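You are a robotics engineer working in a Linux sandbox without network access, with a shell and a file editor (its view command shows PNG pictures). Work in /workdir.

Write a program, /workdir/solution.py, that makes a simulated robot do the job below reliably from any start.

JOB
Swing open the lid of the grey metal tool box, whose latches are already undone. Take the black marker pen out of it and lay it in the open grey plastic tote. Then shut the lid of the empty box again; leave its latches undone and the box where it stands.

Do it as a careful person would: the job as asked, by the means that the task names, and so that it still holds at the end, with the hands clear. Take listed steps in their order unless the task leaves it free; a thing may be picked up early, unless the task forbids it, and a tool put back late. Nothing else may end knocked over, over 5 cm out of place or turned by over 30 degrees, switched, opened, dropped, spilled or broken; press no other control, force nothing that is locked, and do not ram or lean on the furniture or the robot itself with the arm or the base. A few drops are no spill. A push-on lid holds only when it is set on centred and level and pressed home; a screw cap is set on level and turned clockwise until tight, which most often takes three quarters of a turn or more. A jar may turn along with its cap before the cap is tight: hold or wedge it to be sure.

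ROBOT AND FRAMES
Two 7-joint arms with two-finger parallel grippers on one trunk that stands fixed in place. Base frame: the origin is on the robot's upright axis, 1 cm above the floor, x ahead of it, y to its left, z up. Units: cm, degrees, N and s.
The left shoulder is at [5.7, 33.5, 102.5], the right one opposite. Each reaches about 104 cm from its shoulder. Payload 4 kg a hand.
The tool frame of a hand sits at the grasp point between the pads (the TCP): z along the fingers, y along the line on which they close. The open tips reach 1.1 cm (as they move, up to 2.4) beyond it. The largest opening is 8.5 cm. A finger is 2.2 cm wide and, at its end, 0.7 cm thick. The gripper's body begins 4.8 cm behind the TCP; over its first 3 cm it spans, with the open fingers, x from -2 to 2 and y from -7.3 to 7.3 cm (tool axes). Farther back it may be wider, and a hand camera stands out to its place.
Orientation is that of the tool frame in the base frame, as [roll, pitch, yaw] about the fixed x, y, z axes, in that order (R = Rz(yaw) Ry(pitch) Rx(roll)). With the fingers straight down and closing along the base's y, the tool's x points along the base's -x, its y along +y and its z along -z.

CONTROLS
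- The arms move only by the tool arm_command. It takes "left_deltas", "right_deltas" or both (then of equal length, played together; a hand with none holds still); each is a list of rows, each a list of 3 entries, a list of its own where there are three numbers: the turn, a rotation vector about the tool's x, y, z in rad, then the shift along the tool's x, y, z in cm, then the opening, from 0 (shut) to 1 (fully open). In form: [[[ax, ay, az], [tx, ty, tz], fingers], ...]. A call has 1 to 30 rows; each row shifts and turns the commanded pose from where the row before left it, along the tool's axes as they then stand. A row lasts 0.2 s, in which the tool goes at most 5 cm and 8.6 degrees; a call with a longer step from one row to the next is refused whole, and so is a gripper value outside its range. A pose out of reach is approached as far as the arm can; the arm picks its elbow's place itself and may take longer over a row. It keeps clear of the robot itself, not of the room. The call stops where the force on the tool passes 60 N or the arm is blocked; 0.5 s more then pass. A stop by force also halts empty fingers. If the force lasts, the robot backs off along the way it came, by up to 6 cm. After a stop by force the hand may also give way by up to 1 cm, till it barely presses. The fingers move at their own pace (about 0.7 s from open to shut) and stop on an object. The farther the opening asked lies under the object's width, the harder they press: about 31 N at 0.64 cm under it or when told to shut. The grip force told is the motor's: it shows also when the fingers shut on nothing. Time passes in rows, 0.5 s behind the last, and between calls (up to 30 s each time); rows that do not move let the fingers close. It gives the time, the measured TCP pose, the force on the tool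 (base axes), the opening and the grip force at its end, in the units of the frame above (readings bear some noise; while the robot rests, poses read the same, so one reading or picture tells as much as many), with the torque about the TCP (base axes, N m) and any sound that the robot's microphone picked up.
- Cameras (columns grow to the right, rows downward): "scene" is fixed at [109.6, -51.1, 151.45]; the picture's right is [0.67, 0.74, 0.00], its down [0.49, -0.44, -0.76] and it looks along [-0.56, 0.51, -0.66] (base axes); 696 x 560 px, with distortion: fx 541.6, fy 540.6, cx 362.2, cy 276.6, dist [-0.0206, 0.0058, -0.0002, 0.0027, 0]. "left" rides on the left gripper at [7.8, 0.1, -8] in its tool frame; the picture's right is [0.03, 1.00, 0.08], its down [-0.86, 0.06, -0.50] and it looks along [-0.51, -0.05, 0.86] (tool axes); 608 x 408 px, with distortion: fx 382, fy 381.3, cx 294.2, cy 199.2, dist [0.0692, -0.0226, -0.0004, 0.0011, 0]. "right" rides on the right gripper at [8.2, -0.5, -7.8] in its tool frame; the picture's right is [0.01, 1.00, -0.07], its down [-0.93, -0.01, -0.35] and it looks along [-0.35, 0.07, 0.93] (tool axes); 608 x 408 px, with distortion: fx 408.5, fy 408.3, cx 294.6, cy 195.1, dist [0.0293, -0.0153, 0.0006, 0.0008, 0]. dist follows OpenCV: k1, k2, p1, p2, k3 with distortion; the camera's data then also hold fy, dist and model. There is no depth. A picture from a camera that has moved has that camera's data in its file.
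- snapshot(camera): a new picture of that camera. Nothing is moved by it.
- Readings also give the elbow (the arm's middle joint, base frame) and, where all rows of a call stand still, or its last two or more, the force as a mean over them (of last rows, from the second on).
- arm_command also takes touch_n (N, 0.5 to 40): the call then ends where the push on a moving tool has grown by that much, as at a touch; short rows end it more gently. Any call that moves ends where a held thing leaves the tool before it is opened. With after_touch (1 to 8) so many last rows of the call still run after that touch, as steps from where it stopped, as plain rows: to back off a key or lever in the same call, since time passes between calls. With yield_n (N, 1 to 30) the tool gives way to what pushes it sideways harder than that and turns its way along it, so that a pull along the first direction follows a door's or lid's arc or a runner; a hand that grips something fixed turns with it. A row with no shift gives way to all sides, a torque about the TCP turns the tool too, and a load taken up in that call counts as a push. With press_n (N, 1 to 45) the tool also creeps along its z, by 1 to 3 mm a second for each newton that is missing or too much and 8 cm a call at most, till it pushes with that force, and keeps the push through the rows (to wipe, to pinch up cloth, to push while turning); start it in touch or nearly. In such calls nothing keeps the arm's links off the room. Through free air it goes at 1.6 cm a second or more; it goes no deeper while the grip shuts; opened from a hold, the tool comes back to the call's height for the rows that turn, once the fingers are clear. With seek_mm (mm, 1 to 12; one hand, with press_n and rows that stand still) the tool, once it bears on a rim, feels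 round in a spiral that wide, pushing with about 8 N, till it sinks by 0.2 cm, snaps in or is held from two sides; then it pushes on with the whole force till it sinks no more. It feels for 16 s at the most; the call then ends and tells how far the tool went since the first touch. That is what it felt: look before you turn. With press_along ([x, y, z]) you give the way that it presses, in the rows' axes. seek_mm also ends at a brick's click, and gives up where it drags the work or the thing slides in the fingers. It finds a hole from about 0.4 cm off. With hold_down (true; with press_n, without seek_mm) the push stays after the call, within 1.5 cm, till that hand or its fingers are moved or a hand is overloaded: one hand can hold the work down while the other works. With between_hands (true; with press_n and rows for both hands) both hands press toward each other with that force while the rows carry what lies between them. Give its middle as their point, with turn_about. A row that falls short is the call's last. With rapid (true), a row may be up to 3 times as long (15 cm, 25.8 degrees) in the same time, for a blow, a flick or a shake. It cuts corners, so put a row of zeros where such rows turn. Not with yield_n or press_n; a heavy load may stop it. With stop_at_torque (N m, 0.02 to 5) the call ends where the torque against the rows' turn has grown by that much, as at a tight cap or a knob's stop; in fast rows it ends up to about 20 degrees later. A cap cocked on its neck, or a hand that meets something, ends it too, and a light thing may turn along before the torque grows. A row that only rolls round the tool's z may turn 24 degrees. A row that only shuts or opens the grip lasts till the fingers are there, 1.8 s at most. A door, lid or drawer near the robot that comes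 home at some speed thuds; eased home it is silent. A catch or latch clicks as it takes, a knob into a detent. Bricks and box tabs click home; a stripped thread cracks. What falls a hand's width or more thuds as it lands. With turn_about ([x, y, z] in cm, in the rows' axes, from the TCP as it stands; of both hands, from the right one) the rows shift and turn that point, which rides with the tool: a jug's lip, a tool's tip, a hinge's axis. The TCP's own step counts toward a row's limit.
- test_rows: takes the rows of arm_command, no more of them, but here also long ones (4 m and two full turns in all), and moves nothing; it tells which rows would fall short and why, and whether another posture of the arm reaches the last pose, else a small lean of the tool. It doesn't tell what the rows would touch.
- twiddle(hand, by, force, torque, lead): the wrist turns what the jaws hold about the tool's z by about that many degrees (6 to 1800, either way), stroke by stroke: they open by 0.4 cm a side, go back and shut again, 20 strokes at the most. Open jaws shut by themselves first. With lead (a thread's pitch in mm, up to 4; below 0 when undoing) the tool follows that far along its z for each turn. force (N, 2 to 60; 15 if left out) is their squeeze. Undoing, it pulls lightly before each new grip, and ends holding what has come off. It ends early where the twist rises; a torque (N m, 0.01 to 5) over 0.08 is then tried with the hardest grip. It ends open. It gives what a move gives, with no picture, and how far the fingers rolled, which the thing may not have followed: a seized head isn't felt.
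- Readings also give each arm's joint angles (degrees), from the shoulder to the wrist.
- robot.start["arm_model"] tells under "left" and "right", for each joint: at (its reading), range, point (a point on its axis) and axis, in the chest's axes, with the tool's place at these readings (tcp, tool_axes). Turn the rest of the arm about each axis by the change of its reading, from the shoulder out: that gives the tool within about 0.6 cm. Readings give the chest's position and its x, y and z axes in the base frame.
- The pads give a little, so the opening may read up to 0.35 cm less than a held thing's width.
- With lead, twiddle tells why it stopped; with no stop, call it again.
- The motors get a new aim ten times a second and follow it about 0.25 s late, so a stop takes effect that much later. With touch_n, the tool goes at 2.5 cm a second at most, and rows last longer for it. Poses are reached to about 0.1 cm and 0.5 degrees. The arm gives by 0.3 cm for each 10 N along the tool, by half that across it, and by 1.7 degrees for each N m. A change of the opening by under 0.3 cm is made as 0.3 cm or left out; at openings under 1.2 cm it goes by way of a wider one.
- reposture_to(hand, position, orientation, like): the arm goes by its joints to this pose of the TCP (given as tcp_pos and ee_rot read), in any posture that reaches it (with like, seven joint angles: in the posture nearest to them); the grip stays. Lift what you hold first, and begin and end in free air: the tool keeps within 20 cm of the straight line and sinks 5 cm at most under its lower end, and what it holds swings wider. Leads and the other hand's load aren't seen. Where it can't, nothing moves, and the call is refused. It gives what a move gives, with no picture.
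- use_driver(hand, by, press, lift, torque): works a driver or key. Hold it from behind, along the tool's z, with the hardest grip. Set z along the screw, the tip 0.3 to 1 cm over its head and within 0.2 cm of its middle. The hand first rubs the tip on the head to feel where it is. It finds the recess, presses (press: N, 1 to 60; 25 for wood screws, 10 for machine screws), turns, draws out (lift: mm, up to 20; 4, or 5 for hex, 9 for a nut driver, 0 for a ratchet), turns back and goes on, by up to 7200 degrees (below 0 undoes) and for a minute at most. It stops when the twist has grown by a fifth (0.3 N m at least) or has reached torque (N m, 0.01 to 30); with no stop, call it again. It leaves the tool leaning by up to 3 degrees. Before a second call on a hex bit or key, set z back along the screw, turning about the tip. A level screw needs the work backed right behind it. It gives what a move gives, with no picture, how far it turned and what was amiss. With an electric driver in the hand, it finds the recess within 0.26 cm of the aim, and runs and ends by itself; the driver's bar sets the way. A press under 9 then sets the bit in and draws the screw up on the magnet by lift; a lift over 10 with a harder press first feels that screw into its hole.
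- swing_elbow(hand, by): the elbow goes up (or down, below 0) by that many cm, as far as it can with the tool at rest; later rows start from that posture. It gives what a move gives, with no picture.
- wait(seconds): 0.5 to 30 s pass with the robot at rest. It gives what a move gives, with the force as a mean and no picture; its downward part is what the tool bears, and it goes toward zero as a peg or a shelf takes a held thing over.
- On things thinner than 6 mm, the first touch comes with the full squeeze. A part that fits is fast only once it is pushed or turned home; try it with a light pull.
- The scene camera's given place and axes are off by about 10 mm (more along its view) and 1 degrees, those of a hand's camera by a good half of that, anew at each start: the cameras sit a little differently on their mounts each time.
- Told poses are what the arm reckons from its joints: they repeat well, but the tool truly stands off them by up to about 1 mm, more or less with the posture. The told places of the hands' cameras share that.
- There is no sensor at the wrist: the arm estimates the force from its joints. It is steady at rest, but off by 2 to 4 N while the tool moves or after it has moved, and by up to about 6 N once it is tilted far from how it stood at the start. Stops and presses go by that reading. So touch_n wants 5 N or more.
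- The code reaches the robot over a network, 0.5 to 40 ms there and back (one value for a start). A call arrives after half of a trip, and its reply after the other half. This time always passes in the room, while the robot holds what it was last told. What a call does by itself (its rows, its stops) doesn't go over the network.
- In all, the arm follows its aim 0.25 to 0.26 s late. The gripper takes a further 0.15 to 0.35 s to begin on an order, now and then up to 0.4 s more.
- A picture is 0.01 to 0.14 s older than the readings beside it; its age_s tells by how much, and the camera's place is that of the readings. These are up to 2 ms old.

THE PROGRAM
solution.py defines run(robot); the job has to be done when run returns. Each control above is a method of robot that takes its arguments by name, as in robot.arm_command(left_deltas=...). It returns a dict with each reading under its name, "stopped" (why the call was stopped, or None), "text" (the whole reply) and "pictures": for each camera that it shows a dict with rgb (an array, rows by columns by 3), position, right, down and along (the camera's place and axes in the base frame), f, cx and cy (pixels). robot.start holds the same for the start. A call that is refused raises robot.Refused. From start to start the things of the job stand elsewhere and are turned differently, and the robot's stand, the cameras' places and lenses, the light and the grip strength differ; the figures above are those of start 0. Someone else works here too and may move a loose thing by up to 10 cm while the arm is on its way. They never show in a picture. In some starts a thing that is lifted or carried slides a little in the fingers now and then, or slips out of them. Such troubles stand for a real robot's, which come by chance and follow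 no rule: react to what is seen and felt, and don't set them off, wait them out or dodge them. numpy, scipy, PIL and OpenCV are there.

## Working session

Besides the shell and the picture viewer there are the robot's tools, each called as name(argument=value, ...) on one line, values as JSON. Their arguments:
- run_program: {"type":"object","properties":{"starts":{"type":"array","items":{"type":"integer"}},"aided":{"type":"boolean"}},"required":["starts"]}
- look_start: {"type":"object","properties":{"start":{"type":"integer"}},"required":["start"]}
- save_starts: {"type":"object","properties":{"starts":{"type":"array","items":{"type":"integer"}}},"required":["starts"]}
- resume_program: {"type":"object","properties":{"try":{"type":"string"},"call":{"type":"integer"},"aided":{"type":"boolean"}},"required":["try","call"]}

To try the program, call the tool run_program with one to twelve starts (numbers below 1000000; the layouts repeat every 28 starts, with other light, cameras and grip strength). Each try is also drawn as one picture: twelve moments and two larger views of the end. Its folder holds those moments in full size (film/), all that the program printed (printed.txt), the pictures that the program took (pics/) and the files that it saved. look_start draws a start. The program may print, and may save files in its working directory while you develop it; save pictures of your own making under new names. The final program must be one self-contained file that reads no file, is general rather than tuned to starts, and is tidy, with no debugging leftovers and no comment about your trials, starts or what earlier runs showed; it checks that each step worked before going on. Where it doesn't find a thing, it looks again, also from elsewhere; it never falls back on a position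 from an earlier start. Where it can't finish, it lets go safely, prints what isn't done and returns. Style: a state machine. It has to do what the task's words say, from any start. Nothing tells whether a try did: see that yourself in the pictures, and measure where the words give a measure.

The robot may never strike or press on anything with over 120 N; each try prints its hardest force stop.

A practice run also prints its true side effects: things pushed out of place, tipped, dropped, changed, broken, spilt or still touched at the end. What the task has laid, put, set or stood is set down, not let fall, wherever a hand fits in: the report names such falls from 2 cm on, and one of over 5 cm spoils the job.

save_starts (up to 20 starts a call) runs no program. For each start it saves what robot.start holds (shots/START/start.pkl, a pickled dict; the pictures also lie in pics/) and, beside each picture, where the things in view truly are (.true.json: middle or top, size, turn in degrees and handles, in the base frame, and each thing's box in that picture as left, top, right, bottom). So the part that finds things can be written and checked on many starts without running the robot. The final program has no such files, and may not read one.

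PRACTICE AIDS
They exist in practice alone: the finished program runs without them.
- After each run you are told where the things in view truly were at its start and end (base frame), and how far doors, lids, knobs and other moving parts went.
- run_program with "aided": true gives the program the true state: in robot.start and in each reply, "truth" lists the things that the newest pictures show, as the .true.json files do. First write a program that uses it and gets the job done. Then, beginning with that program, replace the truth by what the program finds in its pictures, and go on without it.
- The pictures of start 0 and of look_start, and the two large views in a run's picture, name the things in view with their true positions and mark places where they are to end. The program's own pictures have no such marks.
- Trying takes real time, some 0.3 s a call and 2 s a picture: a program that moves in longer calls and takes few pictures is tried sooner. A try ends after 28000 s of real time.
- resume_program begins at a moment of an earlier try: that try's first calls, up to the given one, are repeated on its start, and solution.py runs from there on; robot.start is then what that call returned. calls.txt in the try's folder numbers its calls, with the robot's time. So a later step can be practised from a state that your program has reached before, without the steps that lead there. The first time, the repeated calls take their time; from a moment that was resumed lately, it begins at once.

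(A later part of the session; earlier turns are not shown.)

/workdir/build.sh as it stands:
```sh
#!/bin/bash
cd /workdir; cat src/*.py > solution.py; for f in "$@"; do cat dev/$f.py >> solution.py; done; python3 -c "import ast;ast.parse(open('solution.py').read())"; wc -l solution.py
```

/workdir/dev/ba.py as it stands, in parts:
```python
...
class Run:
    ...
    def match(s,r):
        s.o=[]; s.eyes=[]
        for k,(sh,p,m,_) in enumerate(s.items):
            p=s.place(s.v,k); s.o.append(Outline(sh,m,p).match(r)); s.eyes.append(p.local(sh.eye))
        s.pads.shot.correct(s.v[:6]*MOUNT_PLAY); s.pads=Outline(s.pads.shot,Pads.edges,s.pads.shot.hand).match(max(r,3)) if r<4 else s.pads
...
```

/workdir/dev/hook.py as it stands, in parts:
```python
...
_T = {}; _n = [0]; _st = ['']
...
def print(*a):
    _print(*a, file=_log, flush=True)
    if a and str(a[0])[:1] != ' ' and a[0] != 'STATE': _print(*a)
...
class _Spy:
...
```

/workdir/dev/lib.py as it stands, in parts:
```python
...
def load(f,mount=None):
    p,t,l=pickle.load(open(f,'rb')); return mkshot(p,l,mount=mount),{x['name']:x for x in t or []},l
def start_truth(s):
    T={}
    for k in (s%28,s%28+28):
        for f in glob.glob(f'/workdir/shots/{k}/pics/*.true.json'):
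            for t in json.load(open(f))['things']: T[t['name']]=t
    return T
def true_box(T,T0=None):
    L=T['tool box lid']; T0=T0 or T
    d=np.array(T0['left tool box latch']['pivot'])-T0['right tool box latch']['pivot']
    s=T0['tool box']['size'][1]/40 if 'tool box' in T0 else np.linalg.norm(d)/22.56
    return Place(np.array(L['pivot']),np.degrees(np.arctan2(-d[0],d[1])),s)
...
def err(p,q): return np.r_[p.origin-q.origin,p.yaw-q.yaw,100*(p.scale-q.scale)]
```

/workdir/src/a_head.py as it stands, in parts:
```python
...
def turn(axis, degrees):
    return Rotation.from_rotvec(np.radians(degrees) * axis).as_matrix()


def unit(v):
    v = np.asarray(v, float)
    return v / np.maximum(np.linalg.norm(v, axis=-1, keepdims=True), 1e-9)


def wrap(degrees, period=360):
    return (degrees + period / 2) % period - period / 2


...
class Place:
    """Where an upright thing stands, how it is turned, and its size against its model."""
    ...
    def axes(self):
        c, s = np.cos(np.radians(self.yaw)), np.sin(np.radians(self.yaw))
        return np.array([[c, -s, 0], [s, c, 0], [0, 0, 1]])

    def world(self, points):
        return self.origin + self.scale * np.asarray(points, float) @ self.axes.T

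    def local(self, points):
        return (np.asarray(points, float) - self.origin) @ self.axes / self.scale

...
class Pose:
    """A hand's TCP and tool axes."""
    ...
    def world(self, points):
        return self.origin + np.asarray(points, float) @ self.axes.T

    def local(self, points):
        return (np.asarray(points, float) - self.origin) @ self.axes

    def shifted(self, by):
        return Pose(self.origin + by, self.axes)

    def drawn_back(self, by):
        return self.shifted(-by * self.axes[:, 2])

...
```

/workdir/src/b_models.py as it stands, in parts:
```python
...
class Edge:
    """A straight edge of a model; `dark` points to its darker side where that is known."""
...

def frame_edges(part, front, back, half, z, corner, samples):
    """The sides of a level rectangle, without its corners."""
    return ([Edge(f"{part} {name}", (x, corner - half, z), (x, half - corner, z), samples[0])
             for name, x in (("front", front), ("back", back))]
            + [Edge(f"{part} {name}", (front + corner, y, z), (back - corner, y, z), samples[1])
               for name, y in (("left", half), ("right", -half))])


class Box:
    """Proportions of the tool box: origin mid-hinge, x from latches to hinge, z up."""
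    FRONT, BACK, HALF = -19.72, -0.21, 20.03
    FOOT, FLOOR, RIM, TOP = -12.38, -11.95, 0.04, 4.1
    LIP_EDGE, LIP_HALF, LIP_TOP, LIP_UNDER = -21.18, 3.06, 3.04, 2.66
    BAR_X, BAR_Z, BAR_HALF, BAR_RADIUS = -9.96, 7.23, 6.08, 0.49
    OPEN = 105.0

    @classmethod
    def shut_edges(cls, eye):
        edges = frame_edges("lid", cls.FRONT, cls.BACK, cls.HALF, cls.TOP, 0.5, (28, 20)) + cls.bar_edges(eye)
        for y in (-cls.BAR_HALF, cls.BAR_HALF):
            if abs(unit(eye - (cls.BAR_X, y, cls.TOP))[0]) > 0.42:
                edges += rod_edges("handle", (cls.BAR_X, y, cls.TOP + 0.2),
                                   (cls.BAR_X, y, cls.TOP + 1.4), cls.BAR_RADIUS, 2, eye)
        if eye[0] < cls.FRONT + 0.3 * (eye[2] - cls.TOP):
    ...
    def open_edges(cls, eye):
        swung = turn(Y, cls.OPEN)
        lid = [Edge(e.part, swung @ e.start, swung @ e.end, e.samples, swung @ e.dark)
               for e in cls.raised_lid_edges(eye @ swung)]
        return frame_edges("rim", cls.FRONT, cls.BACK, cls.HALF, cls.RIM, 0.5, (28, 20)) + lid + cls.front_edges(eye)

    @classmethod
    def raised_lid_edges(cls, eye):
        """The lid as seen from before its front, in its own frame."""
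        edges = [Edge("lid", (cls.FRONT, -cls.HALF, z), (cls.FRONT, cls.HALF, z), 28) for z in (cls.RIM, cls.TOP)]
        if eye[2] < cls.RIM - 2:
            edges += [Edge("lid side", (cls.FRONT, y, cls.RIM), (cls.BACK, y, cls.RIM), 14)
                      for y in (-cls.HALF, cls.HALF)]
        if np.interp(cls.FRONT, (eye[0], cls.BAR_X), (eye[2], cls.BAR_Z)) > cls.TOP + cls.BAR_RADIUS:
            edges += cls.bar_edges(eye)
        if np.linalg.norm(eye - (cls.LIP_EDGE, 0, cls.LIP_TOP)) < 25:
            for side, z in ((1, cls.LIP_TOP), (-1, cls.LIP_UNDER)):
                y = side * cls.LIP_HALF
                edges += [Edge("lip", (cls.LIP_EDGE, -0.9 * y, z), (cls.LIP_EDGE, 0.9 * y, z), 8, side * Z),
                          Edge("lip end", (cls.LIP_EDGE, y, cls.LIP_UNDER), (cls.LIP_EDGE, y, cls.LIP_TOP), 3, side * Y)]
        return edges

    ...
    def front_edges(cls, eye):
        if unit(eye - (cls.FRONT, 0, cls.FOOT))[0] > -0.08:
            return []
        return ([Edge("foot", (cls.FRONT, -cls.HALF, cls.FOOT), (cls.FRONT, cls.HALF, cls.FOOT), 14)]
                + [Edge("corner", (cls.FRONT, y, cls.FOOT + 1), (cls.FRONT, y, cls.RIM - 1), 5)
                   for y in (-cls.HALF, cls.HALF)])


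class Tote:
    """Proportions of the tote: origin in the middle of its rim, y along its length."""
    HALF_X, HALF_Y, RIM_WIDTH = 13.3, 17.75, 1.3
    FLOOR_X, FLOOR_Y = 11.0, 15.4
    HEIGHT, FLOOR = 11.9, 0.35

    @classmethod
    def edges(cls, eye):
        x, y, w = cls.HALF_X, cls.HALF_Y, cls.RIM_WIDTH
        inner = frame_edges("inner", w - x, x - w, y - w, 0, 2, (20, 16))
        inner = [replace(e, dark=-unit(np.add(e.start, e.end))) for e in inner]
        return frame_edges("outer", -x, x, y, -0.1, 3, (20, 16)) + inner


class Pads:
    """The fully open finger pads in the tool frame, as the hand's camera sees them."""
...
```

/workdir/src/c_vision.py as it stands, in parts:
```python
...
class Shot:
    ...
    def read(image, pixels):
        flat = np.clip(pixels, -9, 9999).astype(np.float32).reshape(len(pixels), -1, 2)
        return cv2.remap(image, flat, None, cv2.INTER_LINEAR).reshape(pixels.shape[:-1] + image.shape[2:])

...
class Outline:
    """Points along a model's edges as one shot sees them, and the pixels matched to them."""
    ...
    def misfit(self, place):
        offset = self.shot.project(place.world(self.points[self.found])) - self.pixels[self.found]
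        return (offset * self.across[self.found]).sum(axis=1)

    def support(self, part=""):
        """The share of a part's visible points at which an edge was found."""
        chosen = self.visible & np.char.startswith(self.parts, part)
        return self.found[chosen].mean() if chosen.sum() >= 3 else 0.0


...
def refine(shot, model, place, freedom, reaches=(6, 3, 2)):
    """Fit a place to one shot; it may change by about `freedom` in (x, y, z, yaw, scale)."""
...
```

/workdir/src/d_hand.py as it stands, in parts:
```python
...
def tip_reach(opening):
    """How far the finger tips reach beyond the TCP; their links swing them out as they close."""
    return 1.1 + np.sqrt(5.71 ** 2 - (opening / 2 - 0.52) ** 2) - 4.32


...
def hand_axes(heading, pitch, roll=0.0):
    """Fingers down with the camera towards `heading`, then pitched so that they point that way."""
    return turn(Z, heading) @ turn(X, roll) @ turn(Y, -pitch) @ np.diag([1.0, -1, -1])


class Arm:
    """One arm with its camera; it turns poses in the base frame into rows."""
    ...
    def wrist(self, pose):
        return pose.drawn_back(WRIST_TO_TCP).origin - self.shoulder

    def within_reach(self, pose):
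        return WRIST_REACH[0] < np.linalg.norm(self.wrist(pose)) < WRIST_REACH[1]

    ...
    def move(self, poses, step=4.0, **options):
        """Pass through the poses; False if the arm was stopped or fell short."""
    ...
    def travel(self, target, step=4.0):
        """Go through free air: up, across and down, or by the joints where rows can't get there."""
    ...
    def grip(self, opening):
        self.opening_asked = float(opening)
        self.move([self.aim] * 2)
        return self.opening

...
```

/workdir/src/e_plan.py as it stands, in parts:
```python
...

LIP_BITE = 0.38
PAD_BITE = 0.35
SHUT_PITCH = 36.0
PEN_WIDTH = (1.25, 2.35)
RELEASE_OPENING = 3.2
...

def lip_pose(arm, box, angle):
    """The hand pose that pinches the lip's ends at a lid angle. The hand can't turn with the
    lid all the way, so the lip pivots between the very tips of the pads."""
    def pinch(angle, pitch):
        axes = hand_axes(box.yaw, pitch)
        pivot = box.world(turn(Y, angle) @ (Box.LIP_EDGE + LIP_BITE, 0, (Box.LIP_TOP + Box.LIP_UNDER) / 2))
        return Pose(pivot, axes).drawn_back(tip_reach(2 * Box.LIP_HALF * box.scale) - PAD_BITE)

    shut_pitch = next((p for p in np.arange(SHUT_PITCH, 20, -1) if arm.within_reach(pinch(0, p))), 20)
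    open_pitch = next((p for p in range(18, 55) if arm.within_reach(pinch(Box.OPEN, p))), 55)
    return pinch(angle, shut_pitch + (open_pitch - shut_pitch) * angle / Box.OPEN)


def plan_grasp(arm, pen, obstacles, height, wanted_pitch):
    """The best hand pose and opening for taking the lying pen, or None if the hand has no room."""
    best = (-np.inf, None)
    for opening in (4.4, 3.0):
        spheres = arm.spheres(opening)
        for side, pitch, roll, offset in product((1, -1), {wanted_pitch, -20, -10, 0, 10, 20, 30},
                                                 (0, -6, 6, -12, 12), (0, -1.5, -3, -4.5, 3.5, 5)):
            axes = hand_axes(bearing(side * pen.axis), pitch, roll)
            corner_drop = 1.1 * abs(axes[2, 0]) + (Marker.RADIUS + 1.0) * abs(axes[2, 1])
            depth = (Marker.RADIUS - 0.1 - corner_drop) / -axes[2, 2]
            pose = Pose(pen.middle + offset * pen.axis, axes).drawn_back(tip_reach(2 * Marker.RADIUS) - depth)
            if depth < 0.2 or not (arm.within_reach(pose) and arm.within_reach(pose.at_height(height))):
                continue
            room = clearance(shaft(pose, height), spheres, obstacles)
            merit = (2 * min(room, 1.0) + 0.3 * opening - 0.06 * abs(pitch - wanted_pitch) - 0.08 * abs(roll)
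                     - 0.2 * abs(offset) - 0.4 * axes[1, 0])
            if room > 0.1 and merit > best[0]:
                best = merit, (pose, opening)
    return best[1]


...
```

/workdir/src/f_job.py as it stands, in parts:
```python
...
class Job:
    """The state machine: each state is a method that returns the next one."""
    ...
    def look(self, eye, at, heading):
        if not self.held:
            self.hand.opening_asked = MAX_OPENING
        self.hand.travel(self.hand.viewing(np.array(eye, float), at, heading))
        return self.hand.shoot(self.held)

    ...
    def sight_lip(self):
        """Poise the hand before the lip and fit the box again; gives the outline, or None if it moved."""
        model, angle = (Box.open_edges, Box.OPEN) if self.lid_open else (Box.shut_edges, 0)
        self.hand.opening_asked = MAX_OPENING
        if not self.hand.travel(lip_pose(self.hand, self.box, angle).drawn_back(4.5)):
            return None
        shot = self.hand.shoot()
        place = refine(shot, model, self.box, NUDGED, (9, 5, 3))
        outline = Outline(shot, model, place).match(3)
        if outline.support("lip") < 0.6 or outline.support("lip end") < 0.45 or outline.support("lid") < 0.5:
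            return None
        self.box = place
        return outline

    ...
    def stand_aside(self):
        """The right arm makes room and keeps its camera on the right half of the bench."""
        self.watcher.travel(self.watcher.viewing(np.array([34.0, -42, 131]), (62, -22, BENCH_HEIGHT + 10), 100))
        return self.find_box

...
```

View /workdir/dev/v.png

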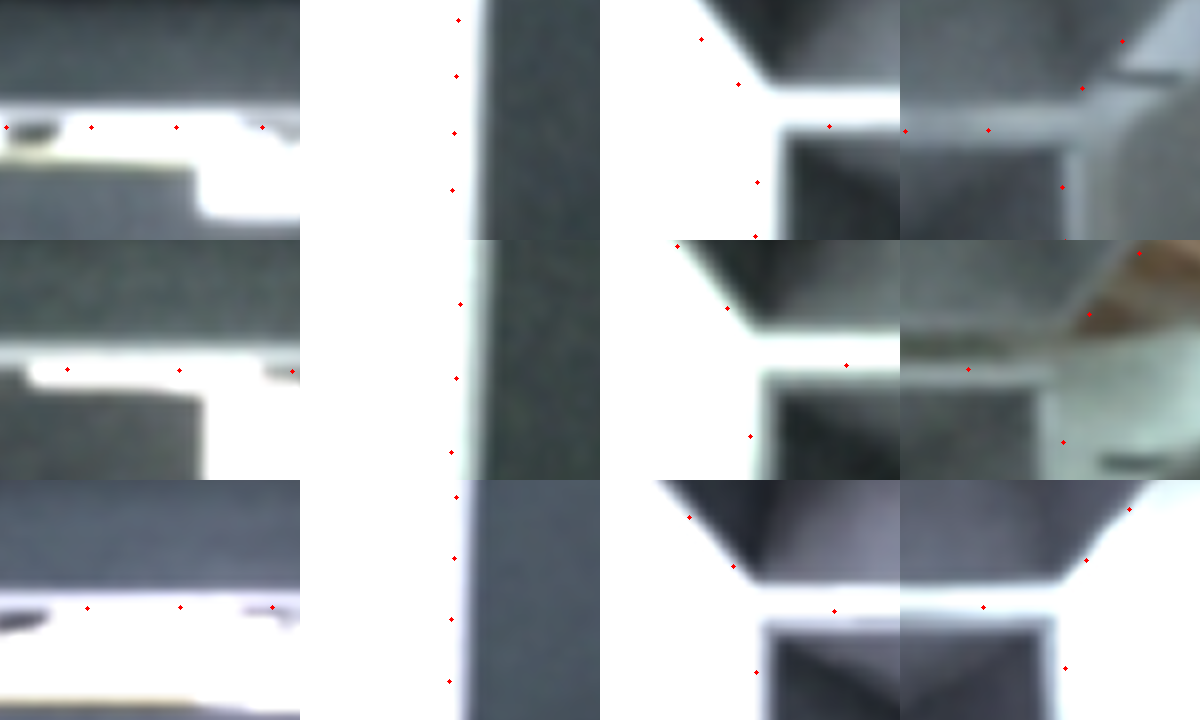

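```bash
cd /workdir && python3 - <<'EOF'
s=open('src/b_models.py').read()
s=s.replace('''    OPEN = 105.0
''','''    WALL, OPEN = 0.35, 105.0
''')
s=s.replace('''        return frame_edges("rim", cls.FRONT, cls.BACK, cls.HALF, cls.RIM, 0.5, (28, 20)) + lid + cls.front_edges(eye)
''','''        if eye[0] > 0:
            return lid
        rim = frame_edges("rim", cls.FRONT + cls.WALL, cls.BACK - cls.WALL, cls.HALF - cls.WALL, cls.RIM,
                          0.5, (28, 20), hollow=True)
        return rim + lid + cls.front_edges(eye)
''')
s=s.replace('''            edges += [Edge("lid side", (cls.FRONT, y, cls.RIM), (cls.BACK, y, cls.RIM), 14)
                      for y in (-cls.HALF, cls.HALF)]''','''            edges += [Edge("lid side", (cls.FRONT, y, cls.RIM), (cls.BACK, y, cls.RIM), 14, -np.sign(y) * Y)
                      for y in (cls.WALL - cls.HALF, cls.HALF - cls.WALL)]''')
a=s.index('def frame_edges'); b=s.index('class Box:')
s=s[:a]+'''def frame_edges(part, front, back, half, z, corner, samples, hollow=False):
    """The sides of a level rectangle, without its corners; a hollow one is darker inside."""
    return ([Edge(part, (x, corner - half, z), (x, half - corner, z), samples[0], hollow * inward)
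             for x, inward in ((front, X), (back, -X))]
            + [Edge(part, (front + corner, y, z), (back - corner, y, z), samples[1], hollow * inward)
               for y, inward in ((half, -Y), (-half, Y))])


'''+s[b:]
s=s.replace('''        inner = frame_edges("inner", w - x, x - w, y - w, 0, 2, (20, 16))
        inner = [replace(e, dark=-unit(np.add(e.start, e.end))) for e in inner]
        return frame_edges("outer", -x, x, y, -0.1, 3, (20, 16)) + inner''','''        return (frame_edges("outer", -x, x, y, -0.1, 3, (20, 16))
                + frame_edges("inner", w - x, x - w, y - w, 0, 2, (20, 16), hollow=True))''')
open('src/b_models.py','w').write(s)
EOF
python3 - <<'EOF'
exec(open('/workdir/dev/lib.py').read())
M=pickle.load(open('dev/mounts009.pkl','rb'))
for w in (0.25,0.32,0.39):
    Box.WALL=w; E=[]
    for d in M:
        for f in sorted(glob.glob(d+'/p*find_pen*'))[:1]:
            sh,T,l=load(f,M[d]); b=true_box(T); p=refine(sh,Box.open_edges,b,np.array([3,3,1,5,.0005])); o=Outline(sh,Box.open_edges,p).match(2); E.append(np.r_[err(p,b),o.support(),o.misfit(p).std()])
    print(w,np.mean(E,0),np.std(E,0))
E=[]
for d in M:
    for f in sorted(glob.glob(d+'/p*find_tote_l*')):
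        sh,T,l=load(f,M[d]); t=T['grey tote']; tt=Place(np.array(t['centre'][:2]+[t['foot_top_z'][1]]),wrap(t['yaw']+90,180),t['size'][0]/35.5)
        p=refine(sh,Tote.edges,tt,np.array([3,3,.01,5,.05])); o=Outline(sh,Tote.edges,p).match(2); E.append(np.r_[err(p,tt),o.support(),o.misfit(p).std()])
    b=true_box(T); print(d[14:],t['size'],round(t['size'][2]/tt.scale,2),E[-1],'box foot',round((T['tool box']['foot_top_z'][0]-b.origin[2])/b.scale,2),T['tool box']['size'],'pen',[ (round((x['centre'][2]-T['tool box']['foot_top_z'][0]),2),x['size']) for x in [load(sorted(glob.glob(d+'/p*find_pen*'))[0])[1]['marker pen']]])
print(np.mean(E,0),np.std(E,0))
EOF
```

```text
0.25 [-0.01  0.08 -0.01 -0.05 -0.    0.97  0.74] [0.06 0.13 0.11 0.21 0.   0.03 0.08]
0.32 [-0.03  0.08  0.17 -0.06  0.    0.95  0.68] [0.05 0.13 0.1  0.21 0.   0.03 0.11]
0.39 [-0.05  0.09  0.36 -0.04  0.    0.94  0.68] [0.05 0.14 0.11 0.19 0.   0.03 0.12]
10 [33.5, 25.1, 12.4] 13.14 [ 0.02  0.04  0.   -0.35  0.79  1.    0.56] box foot -12.34 [21.0, 41.5, 13.1] pen [(1.3, [13.5, 2.0, 1.8])]
11 [36.9, 27.7, 11.5] 11.06 [ 0.02  0.05  0.   -0.52  0.54  0.99  0.68] box foot -12.22 [20.0, 39.6, 12.5] pen [(1.3, [13.5, 2.0, 1.8])]
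12 [34.9, 26.2, 11.5] 11.7 [-0.   -0.04  0.   -0.25  0.36  1.    0.55] box foot -12.37 [18.8, 37.2, 11.7] pen [(1.3, [13.5, 2.0, 1.8])]
2 [36.2, 27.2, 12.3] 12.06 [-0.06  0.02  0.    0.2   0.55  1.    0.58] box foot -12.3 [20.8, 41.3, 13.0] pen [(1.3, [13.5, 2.0, 1.8])]
24 [33.6, 25.2, 11.6] 12.26 [ 0.02 -0.02  0.   -0.44  0.76  1.    0.68] box foot -12.32 [21.3, 42.2, 13.3] pen [(1.3, [13.5, 2.0, 1.8])]
3 [36.9, 27.7, 12.3] 11.83 [-0.14 -0.27  0.    0.13  0.76  1.    0.4 ] box foot -12.34 [19.7, 38.9, 12.3] pen [(1.3, [13.5, 2.0, 1.8])]
4 [34.3, 25.7, 12.3] 12.73 [ 0.06 -0.01  0.   -0.06  0.61  0.99  0.69] box foot -12.27 [18.4, 36.5, 11.5] pen [(1.3, [13.5, 2.0, 1.8])]
5 [34.9, 26.2, 12.1] 12.31 [ 0.05 -0.    0.   -0.19  0.51  1.    0.64] box foot -12.37 [18.8, 37.2, 11.7] pen [(1.3, [13.5, 2.0, 1.8])]
6 [34.3, 25.7, 12.3] 12.73 [ 0.03  0.09  0.   -0.12  0.49  0.99  0.65] box foot -12.34 [21.0, 41.5, 13.1] pen [(1.3, [13.5, 2.0, 1.8])]
7 [37.0, 27.8, 12.4] 11.9 [-0.03  0.    0.   -0.31  0.08  0.99  0.69] box foot -12.35 [20.5, 40.5, 12.8] pen [(1.3, [13.5, 2.0, 1.8])]
8 [36.9, 27.7, 11.9] 11.45 [0.05 0.04 0.   0.1  0.24 0.98 0.49] box foot -12.34 [19.7, 38.9, 12.3] pen [(1.3, [13.5, 2.0, 1.8])]
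9 [36.9, 27.7, 12.3] 11.83 [0.16 0.3  0.   0.3  0.59 0.99 0.51] box foot -12.32 [19.9, 39.3, 12.4] pen [(1.3, [13.5, 2.0, 1.8])]
[ 0.02  0.02  0.   -0.12  0.51  0.99  0.57] [0.07 0.12 0.   0.25 0.19 0.01 0.08]
```

```bash
cd /workdir && python3 - <<'EOF'
s=open('src/b_models.py').read()
s=s.replace("WALL, OPEN = 0.35","WALL, OPEN = 0.27").replace("= -12.38, -11.95,","= -12.35, -11.92,").replace("13.3, 17.75, 1.3","13.37, 17.84, 1.3")
open('src/b_models.py','w').write(s)
s=open('src/e_plan.py').read()
a=s.index('def lip_pose'); b=s.index('def plan_grasp')
s=s[:a]+'''def lip_pose(arm, box, angle):
    """The hand pose that pinches the lip's ends at a lid angle. The hand turns with the lid as far
    as the arm's reach allows; for the rest the lip pivots between the pads, which bite as deep
    as their corners let them without touching the lid at either end of the swing."""
    def at_lip(angle, pitch):
        pivot = (Box.LIP_EDGE + LIP_BITE, 0, (Box.LIP_TOP + Box.LIP_UNDER) / 2)
        return Pose(box.world(turn(Y, angle) @ pivot), hand_axes(box.yaw, pitch))

    def first_in_reach(angle, pitches):
        return next((pitch for pitch in pitches if all(
            arm.within_reach(at_lip(angle, pitch).drawn_back(1.5 + back)) for back in (0, POISE))), pitches[-1])

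    shut_pitch, open_pitch = first_in_reach(0, range(50, 31, -2)), first_in_reach(Box.OPEN, range(12, 51, 2))
    leans = np.radians([shut_pitch - 90, open_pitch + Box.OPEN - 90])
    room = (Box.FRONT - Box.LIP_EDGE - LIP_BITE) * box.scale - LID_GAP - Pads.SIDE * np.abs(np.sin(leans))
    aside, bite = np.linalg.solve(np.column_stack([np.sin(leans), np.cos(leans)]), room)
    pose = at_lip(angle, shut_pitch + (open_pitch - shut_pitch) * angle / Box.OPEN)
    return pose.shifted(-pose.axes @ (aside, 0, tip_reach(2 * Box.LIP_HALF * box.scale) - bite))


'''+s[b:]
s=s.replace("LIP_BITE = 0.38\nPAD_BITE = 0.35\nSHUT_PITCH = 36.0\n","LIP_BITE = 0.35\nLID_GAP = 0.03\nPOISE = 4.0\n")
open('src/e_plan.py','w').write(s)
s=open('src/f_job.py').read()
s=s.replace("drawn_back(4.5)","drawn_back(POISE)")
open('src/f_job.py','w').write(s)
EOF
cat >> dev/lib.py <<'EOF'

class FakeRobot:
    def __init__(s,k): s.start=pickle.load(open(f'/workdir/shots/{k}/start.pkl','rb'))
EOF
python3 - <<'EOF'
exec(open('/workdir/dev/lib.py').read())
for k in range(28):
    arm=Arm(FakeRobot(k),'left')
    try: b=true_box(start_truth(k))
    except KeyError: continue
    P=[lip_pose(arm,b,a) for a in np.linspace(0,105,22)]
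    pit=[round(np.degrees(np.arccos(-p.axes[2,2]))) for p in (P[0],P[-1])]
    w=[np.linalg.norm(arm.wrist(p)) for p in P]
    print(k,b.origin,round(b.scale,2),pit,(P[0].local(b.world((Box.LIP_EDGE+LIP_BITE,0,2.85)))-(0,0,tip_reach(6.12*b.scale)))[::2],np.array([min(w),max(w)]),'wrist',arm.wrist(P[0]),arm.wrist(P[0].drawn_back(4))[0].round())
EOF
```

```text
0 [70.3 18.9 87.3] 1.0 [44, 24] [ 0.05 -0.45] [28.07 69.9 ] wrist [ 21.21 -14.75  10.97] 18.0
1 [73.8 21.2 88.6] 1.04 [44, 30] [ 0.01 -0.49] [28.8 70.3] wrist [ 23.56 -11.06  12.35] 21.0
2 [70.6 22.2 89.4] 1.03 [40, 26] [ 0.05 -0.47] [28.05 69.79] wrist [22.41 -8.44 14.61] 20.0
3 [65.7 30.6 87.4] 0.97 [32, 14] [ 0.18 -0.49] [27.18 68.81] wrist [21.74 -6.14 15.1 ] 20.0
4 [68.3 24.8 86.9] 0.91 [50, 18] [ 0.07 -0.41] [27.74 68.97] wrist [ 19.42 -18.15   7.94] 16.0
5 [70.2 20.6 87.1] 0.93 [42, 22] [ 0.08 -0.36] [28.07 69.37] wrist [ 23.27 -10.71  11.48] 21.0
6 [66.1 31.3 89.1] 1.04 [32, 18] [ 0.12 -0.54] [27.63 69.05] wrist [21.01 -5.99 16.91] 19.0
7 [74.7 13.9 89.2] 1.01 [50, 34] [-0.05 -0.45] [30.59 70.27] wrist [ 22.84 -17.43  10.51] 20.0
8 [72.4 24.3 88.5] 0.97 [46, 26] [ 0.02 -0.41] [28.33 70.02] wrist [ 23.19 -11.66  11.35] 20.0
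9 [75.8 14.2 89. ] 0.98 [50, 34] [-0.06 -0.41] [29.3  70.02] wrist [ 24.66 -12.03  10.26] 22.0
10 [66.8 30.5 88.6] 1.04 [34, 20] [ 0.11 -0.52] [27.88 69.15] wrist [21.8  -7.22 15.81] 20.0
11 [66.7 25.5 88.8] 0.99 [34, 18] [ 0.13 -0.47] [27.73 68.93] wrist [21.31 -7.74 15.96] 19.0
12 [72.4 22.6 86.8] 0.93 [42, 24] [ 0.06 -0.34] [28.84 69.55] wrist [25.35 -7.99 11.2 ] 23.0
13 [69.5 21.9 87.1] 0.98 [40, 22] [ 0.08 -0.43] [27.37 68.62] wrist [ 21.69 -11.34  12.24] 19.0
14 [68.2 31.8 88.2] 1.02 [34, 20] [ 0.11 -0.49] [27.38 68.86] wrist [22.37 -3.47 15.41] 20.0
15 [68.7 22.2 88.8] 1.01 [42, 22] [ 0.07 -0.48] [27.76 69.32] wrist [ 19.66 -14.45  13.23] 17.0
16 [67.5 22.3 86.5] 0.92 [38, 18] [ 0.14 -0.38] [27.75 68.52] wrist [ 22.36 -10.93  12.28] 20.0
17 [73.4 19.1 88.8] 0.95 [48, 28] [-0.01 -0.38] [28.61 69.87] wrist [ 23.1  -12.95  10.83] 20.0
18 [72.1 23.8 86.9] 0.91 [44, 22] [ 0.07 -0.33] [28.56 69.38] wrist [ 24.13 -11.1   10.48] 21.0
19 [73.1 23.3 88.1] 0.96 [44, 26] [ 0.03 -0.38] [28.27 69.46] wrist [23.88 -9.52 11.75] 21.0
20 [69.8 25.3 88. ] 0.98 [42, 22] [ 0.07 -0.43] [28.29 69.33] wrist [ 21.84 -13.02  12.42] 19.0
21 [68.3 19.5 87.1] 0.98 [42, 22] [ 0.07 -0.44] [27.4  68.57] wrist [ 19.98 -14.79  11.51] 17.0
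22 [70.1 27.8 87.4] 0.98 [40, 22] [ 0.08 -0.42] [27.64 68.59] wrist [22.55 -9.86 12.56] 20.0
23 [72.  27.7 88. ] 1.02 [40, 26] [ 0.05 -0.45] [28.31 69.32] wrist [23.89 -7.5  13.22] 21.0
24 [72.8 25.9 88.7] 1.06 [44, 28] [ 0.02 -0.51] [27.73 69.71] wrist [ 22.01 -11.39  12.45] 19.0
25 [71.  22.5 88.1] 1.01 [40, 26] [ 0.05 -0.44] [28.5  69.48] wrist [23.57 -8.89 13.33] 21.0
26 [69.8 25.5 86.7] 0.94 [42, 20] [ 0.1 -0.4] [27.7  69.64] wrist [ 22.82 -11.12  11.07] 20.0
27 [68.8 25.  88.3] 0.93 [38, 20] [ 0.12 -0.36] [27.54 68.61] wrist [23.21 -4.49 14.13] 21.0
```

```bash
cd /workdir && cat > dev/x1.py <<'EOF'
def _true_box():
    d = np.array(_T['left tool box latch']['pivot']) - _T['right tool box latch']['pivot']
    return Place(np.array(_T['tool box lid']['pivot']), np.degrees(np.arctan2(-d[0], d[1])), _T['tool box']['size'][1] / 40)
def run(robot):
    j = Job(_Spy(robot)); j.stand_aside(); j.look((57,22,135),(59,22,76),0); h = j.hand
    def where():
        b = _true_box(); a = _T['tool box lid']['now']
        return f"{a:.1f} {(h.pose.local(b.world(turn(Y, a) @ (Box.LIP_EDGE + LIP_BITE, 0, 2.85))) - (0, 0, tip_reach(6.12 * b.scale)))[::2]}"
    def swing(start, ease, end, deeper, up):
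        b0 = _true_box(); b = replace(b0, origin=b0.origin + b0.axes @ turn(Y, start) @ (deeper, 0, up)); w = 6.12 * b.scale
        shares = (1 - np.cos(np.linspace(0, np.pi, 30))) / 2
        arc = [lip_pose(h, b, start + s * (ease - start)) for s in shares]; last = [lip_pose(h, b, a) for a in np.linspace(ease, end, 14)[1:]]
        h.travel(arc[0].drawn_back(POISE)); h.move(arc[:1], 1.0); h.grip(w - 1); o = [round(h.opening - w, 2), where(), h.read('wrist_force')]
        ok = h.move(arc); o += [where(), h.reply.get('heard', '')]
        if ok: h.move(last, touch_n=6); o += [where(), h.reply.get('heard', ''), (h.reply['stopped'] or '')[11:17]]
        o.append(round(h.opening - w, 1)); h.grip(8.5); o.append(h.reply.get('heard', '')); h.move([h.aim.drawn_back(4)], 2.0)
        print(' X', start, deeper, up, *o, (_true_box().origin - b0.origin)[:2])
    for deeper, up in ((0, 0), (-.25, 0), (.25, 0), (0, .3), (0, -.3)):
        if _T['tool box lid']['now'] < 50: swing(0, 99, 104.3, deeper, up)
        if _T['tool box lid']['now'] < 50: swing(0, 99, 104.3, 0, 0)
        swing(105, 6, -1.5, deeper, up)
EOF
./build.sh hook x1
```

```text
1148 solution.py
```

run_program(starts=[3,4,18], aided=true)

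```text
start 3: the program crashed; ended at 11 s after 6 calls; force stops 0; side effects: none; picture: runs/010_start3/film.png
truly, at the start (base frame, cm): tool box lid middle [56.0, 29.7, 90.7], turned to -0.0 degrees (shut 0.0, open 105.0); grey tote middle [60.5, -12.7, 81.7], turned -86.0 degrees; right tool box latch middle [47.4, 15.5, 84.8], turned to 80.0 degrees (shut 0.0, open 80.0); adjustable spanner middle [69.8, -16.9, 85.9], turned -147.0 degrees; left tool box latch middle [45.2, 37.3, 84.8], turned to 80.0 degrees (shut 0.0, open 80.0); black rubber string middle [72.3, 1.2, 75.5]
truly, at the end (base frame, cm): tool box lid middle [56.0, 29.7, 90.7], turned to -0.0 degrees (shut 0.0, open 105.0); grey tote middle [60.5, -12.7, 81.7], turned -86.0 degrees; right tool box latch middle [47.4, 15.5, 84.8], turned to 80.0 degrees (shut 0.0, open 80.0); left tool box latch middle [45.2, 37.3, 84.8], turned to 80.0 degrees (shut 0.0, open 80.0)
truly, parts that move: tool box lid turns from 0 (shut) to 105 (open) degrees: -0 at the start, -0 to -0 on the way, -0 at the end; right tool box latch turns from 0 (shut) to 80 (open) degrees: 80 at the start, 80 to 80 on the way, 80 at the end; left tool box latch turns from 0 (shut) to 80 (open) degrees: 80 at the start, 80 to 80 on the way, 80 at the end
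Traceback (most recent call last):
  File "solution.py", line 1146, in run
    if _T['tool box lid']['now'] < 50: swing(0, 99, 104.3, deeper, up)
                                       ~~~~~^^^^^^^^^^^^^^^^^^^^^^^^^^
  File "solution.py", line 1137, in swing
    b0 = _true_box(); b = replace(b0, origin=b0.origin + b0.axes @ turn(Y, start) @ (deeper, 0, up)); w = 6.12 * b.scale
  File "solution.py", line 1130, in _true_box
    return Place(np.array(_T['tool box lid']['pivot']), np.degrees(np.arctan2(-d[0], d[1])), _T['tool box']['size'][1] / 40)
                                                                                             ~~^^^^^^^^^^^^
KeyError: 'tool box'

start 4: the program ran to its end; ended at 189 s after 86 calls; force stops 0; side effects: none; picture: runs/010_start4/film.png
truly, at the start (base frame, cm): tool box lid middle [59.3, 22.8, 90.0], turned to -0.0 degrees (shut 0.0, open 105.0); grey tote middle [64.9, -19.0, 81.8], turned -83.0 degrees; left tool box latch middle [48.4, 28.8, 84.5], turned to 80.0 degrees (shut 0.0, open 80.0); right tool box latch middle [52.8, 8.7, 84.5], turned to 80.0 degrees (shut 0.0, open 80.0); tool box middle [59.5, 22.9, 81.5], turned -168.0 degrees
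truly, at the end (base frame, cm): tool box lid middle [60.4, 23.1, 90.0], turned to -0.0 degrees (shut 0.0, open 105.0); grey tote middle [64.9, -19.0, 81.8], turned -83.0 degrees; left tool box latch middle [49.6, 29.1, 84.5], turned to 80.0 degrees (shut 0.0, open 80.0); right tool box latch middle [53.8, 8.9, 84.5], turned to 80.0 degrees (shut 0.0, open 80.0); tool box middle [60.6, 23.1, 81.5], turned -168.0 degrees; bench scale tare button middle [78.7, 29.5, 77.6], slid to -0.0 (shut 0.0, open 0.2); lot ticket middle [68.7, 47.9, 75.7], turned -64.0 degrees; black rubber string middle [75.8, -4.6, 75.8]; perforated left midsole middle [86.6, 14.5, 77.2], turned -74.0 degrees
truly, parts that move: tool box lid turns from 0 (shut) to 105 (open) degrees: -0 at the start, -0 to 105 on the way, -0 at the end; left tool box latch turns from 0 (shut) to 80 (open) degrees: 80 at the start, 80 to 80 on the way, 80 at the end; right tool box latch turns from 0 (shut) to 80 (open) degrees: 80 at the start, 80 to 80 on the way, 80 at the end; bench scale tare button slides from 0 (shut) to 2 (open) mm: -0 at the start, -0 to -0 on the way, -0 at the end

start 18: the program ran to its end; ended at 185 s after 85 calls; force stops 0; side effects: none; picture: runs/010_start18/film.png
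truly, at the start (base frame, cm): tool box lid middle [63.1, 23.3, 90.0], turned to -0.0 degrees (shut 0.0, open 105.0); grey tote middle [66.7, -18.3, 81.6], turned -86.0 degrees; left tool box latch middle [53.4, 30.8, 84.5], turned to 80.0 degrees (shut 0.0, open 80.0); right tool box latch middle [54.5, 10.4, 84.5], turned to 80.0 degrees (shut 0.0, open 80.0); tool box middle [63.3, 23.3, 81.5], turned -177.0 degrees
truly, at the end (base frame, cm): tool box lid middle [63.9, 22.9, 90.0], turned to -0.0 degrees (shut 0.0, open 105.0); grey tote middle [66.7, -18.3, 81.6], turned -86.0 degrees; left tool box latch middle [54.2, 30.3, 84.5], turned to 80.0 degrees (shut 0.0, open 80.0); right tool box latch middle [55.4, 10.0, 84.5], turned to 80.0 degrees (shut 0.0, open 80.0); tool box middle [64.2, 22.9, 81.5], turned -176.0 degrees; bench scale tare button middle [81.5, 25.3, 77.7], slid to -0.0 (shut 0.0, open 0.2); bench scale middle [87.2, 33.7, 76.7], turned -67.0 degrees; black rubber string middle [78.3, -4.5, 75.9]; lot ticket middle [80.1, 49.7, 75.8], turned -83.0 degrees
truly, parts that move: tool box lid turns from 0 (shut) to 105 (open) degrees: -0 at the start, -0 to 105 on the way, -0 at the end; left tool box latch turns from 0 (shut) to 80 (open) degrees: 80 at the start, 80 to 80 on the way, 80 at the end; right tool box latch turns from 0 (shut) to 80 (open) degrees: 80 at the start, 80 to 80 on the way, 80 at the end; bench scale tare button slides from 0 (shut) to 2 (open) mm: -0 at the start, -0 to -0 on the way, -0 at the end
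```

```bash
cd /workdir && for s in 3 4 18; do echo == $s; grep "^ X" runs/010_start$s/log.txt; done
```

```text
== 3
== 4
 X 0 0 0 0.03 -0.0 [ 0.02 -0.41] [-1.2, 0.6, 0.1] 99.9 [ 0.2  -0.37]  105.0 [ 0.19 -0.35]   0.0  [-0.1  0. ]
 X 105 0 0 0.03 105.0 [-0.   -0.44] [0.9, 0.5, -0.2] 5.1 [-0.23 -0.32]  -0.0 [-0.2  -0.26]  row 12 0.0  [0. 0.]
 X 0 -0.25 0 0.03 -0.0 [ 0.26 -0.22] [0.0, 2.5, 0.5] 99.5 [ 0.19 -0.26]  104.9 [ 0.2  -0.28]   0.0  [-0.1  0. ]
 X 105 -0.25 0 0.03 105.0 [-0.09 -0.29] [-2.0, 3.3, 1.1] 5.8 [-0.18 -0.26]  -0.0 [-0.19 -0.23] thud row 13 0.0  [0.1 0. ]
 X 0 0.25 0 0.03 -0.0 [ 0.03 -0.52] [-3.4, 1.0, 0.4] 96.8 [ 0.42 -0.37]  101.6 [ 0.36 -0.36]  row 13 0.0  [1.2 0.2]
 X 105 0.25 0 0.03 105.0 [ 0.1 -0.4] [-1.1, -0.2, 3.3] 3.7 [-0.18 -0.38]  -0.0 [-0.17 -0.34] thud row 10 0.0  [0.1 0. ]
 X 0 0 0.3 0.03 -0.0 [-0.13 -0.18] [1.0, 0.6, 0.2] 98.7 [-0.28 -0.19]  104.3 [-0.23 -0.19]   0.0  [-0.1  0. ]
 X 105 0 0.3 0.03 105.0 [-0.25 -0.61] [-0.1, 1.4, 0.5] 3.7 [-0.72 -0.17]  -0.0 [-0.74 -0.11]  row 9  0.0  [0. 0.]
 X 0 0 -0.3 0.03 -0.0 [ 0.21 -0.7 ] [0.6, 2.2, 0.2] 101.8 [ 0.74 -0.09]  105.0 [ 0.45 -0.29]   0.0  [0.1 0. ]
 X 105 0 -0.3 0.03 105.0 [ 0.1  -0.41] [-0.7, 3.2, -1.1] 5.5 [-0.12 -0.34]  -0.0 [-0.11 -0.32]  row 13 0.0  [-0.1 -0.1]
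== 18
 X 0 0 0 0.02 0.0 [ 0.17 -0.37] [3.1, 1.2, 1.3] 99.6 [ 0.34 -0.3 ]  104.3 [ 0.32 -0.29]   0.0  [ 0.1 -0.1]
 X 105 0 0 0.02 105.0 [ 0.07 -0.3 ] [0.6, 3.0, 3.8] 5.7 [ 0.17 -0.23]  -0.0 [ 0.16 -0.19]  row 12 0.0  [ 0.1 -0.1]
 X 0 -0.25 0 0.02 -0.0 [ 0.24 -0.2 ] [-0.1, 1.0, 1.9] 98.9 [ 0.1  -0.21]  104.0 [ 0.13 -0.18]   0.0  [-0.1 -0.1]
 X 105 -0.25 0 0.02 105.0 [-0.12  0.08] [1.5, 0.4, 4.4] 53.7 [0.19 0.39]  -1.0 thud [ 0.  -0.1]
 X 0 0.25 0 0.02 -0.0 [ 0.04 -0.45] [1.2, -1.2, 0.8] 97.8 [ 0.29 -0.45]  102.8 [ 0.28 -0.44]   0.0  [0.9 0.1]
 X 105 0.25 0 0.02 105.0 [ 0.05 -0.53] [3.3, -1.6, 4.5] 5.1 [-0.14 -0.34]  -0.0 [-0.14 -0.25]  row 11 0.0  [0. 0.]
 X 0 0 0.3 0.02 -0.0 [-0.16 -0.17] [0.1, -2.8, 3.8] 99.2 [-0.28 -0.19]  104.5 [-0.27 -0.2 ]   0.0  [0. 0.]
 X 105 0 0.3 0.02 105.0 [-0.3 -0.8] [0.9, -0.6, 3.9] 3.3 [-0.94 -0.06]  -0.0 [-0.95 -0.02]  row 9  0.0  [0. 0.]
 X 0 0 -0.3 0.02 -0.0 [ 0.26 -0.59] [2.3, -1.8, 1.5] 101.9 [ 0.71 -0.11]  105.0 [ 0.51 -0.25]   0.0  [0.1 0. ]
 X 105 0 -0.3 0.02 105.0 [ 0.14 -0.43] [0.0, -1.5, 5.1] 5.9 [-0.02 -0.32]  -0.0 [-0.05 -0.28]  row 13 0.0  [-0.2 -0.1]
```

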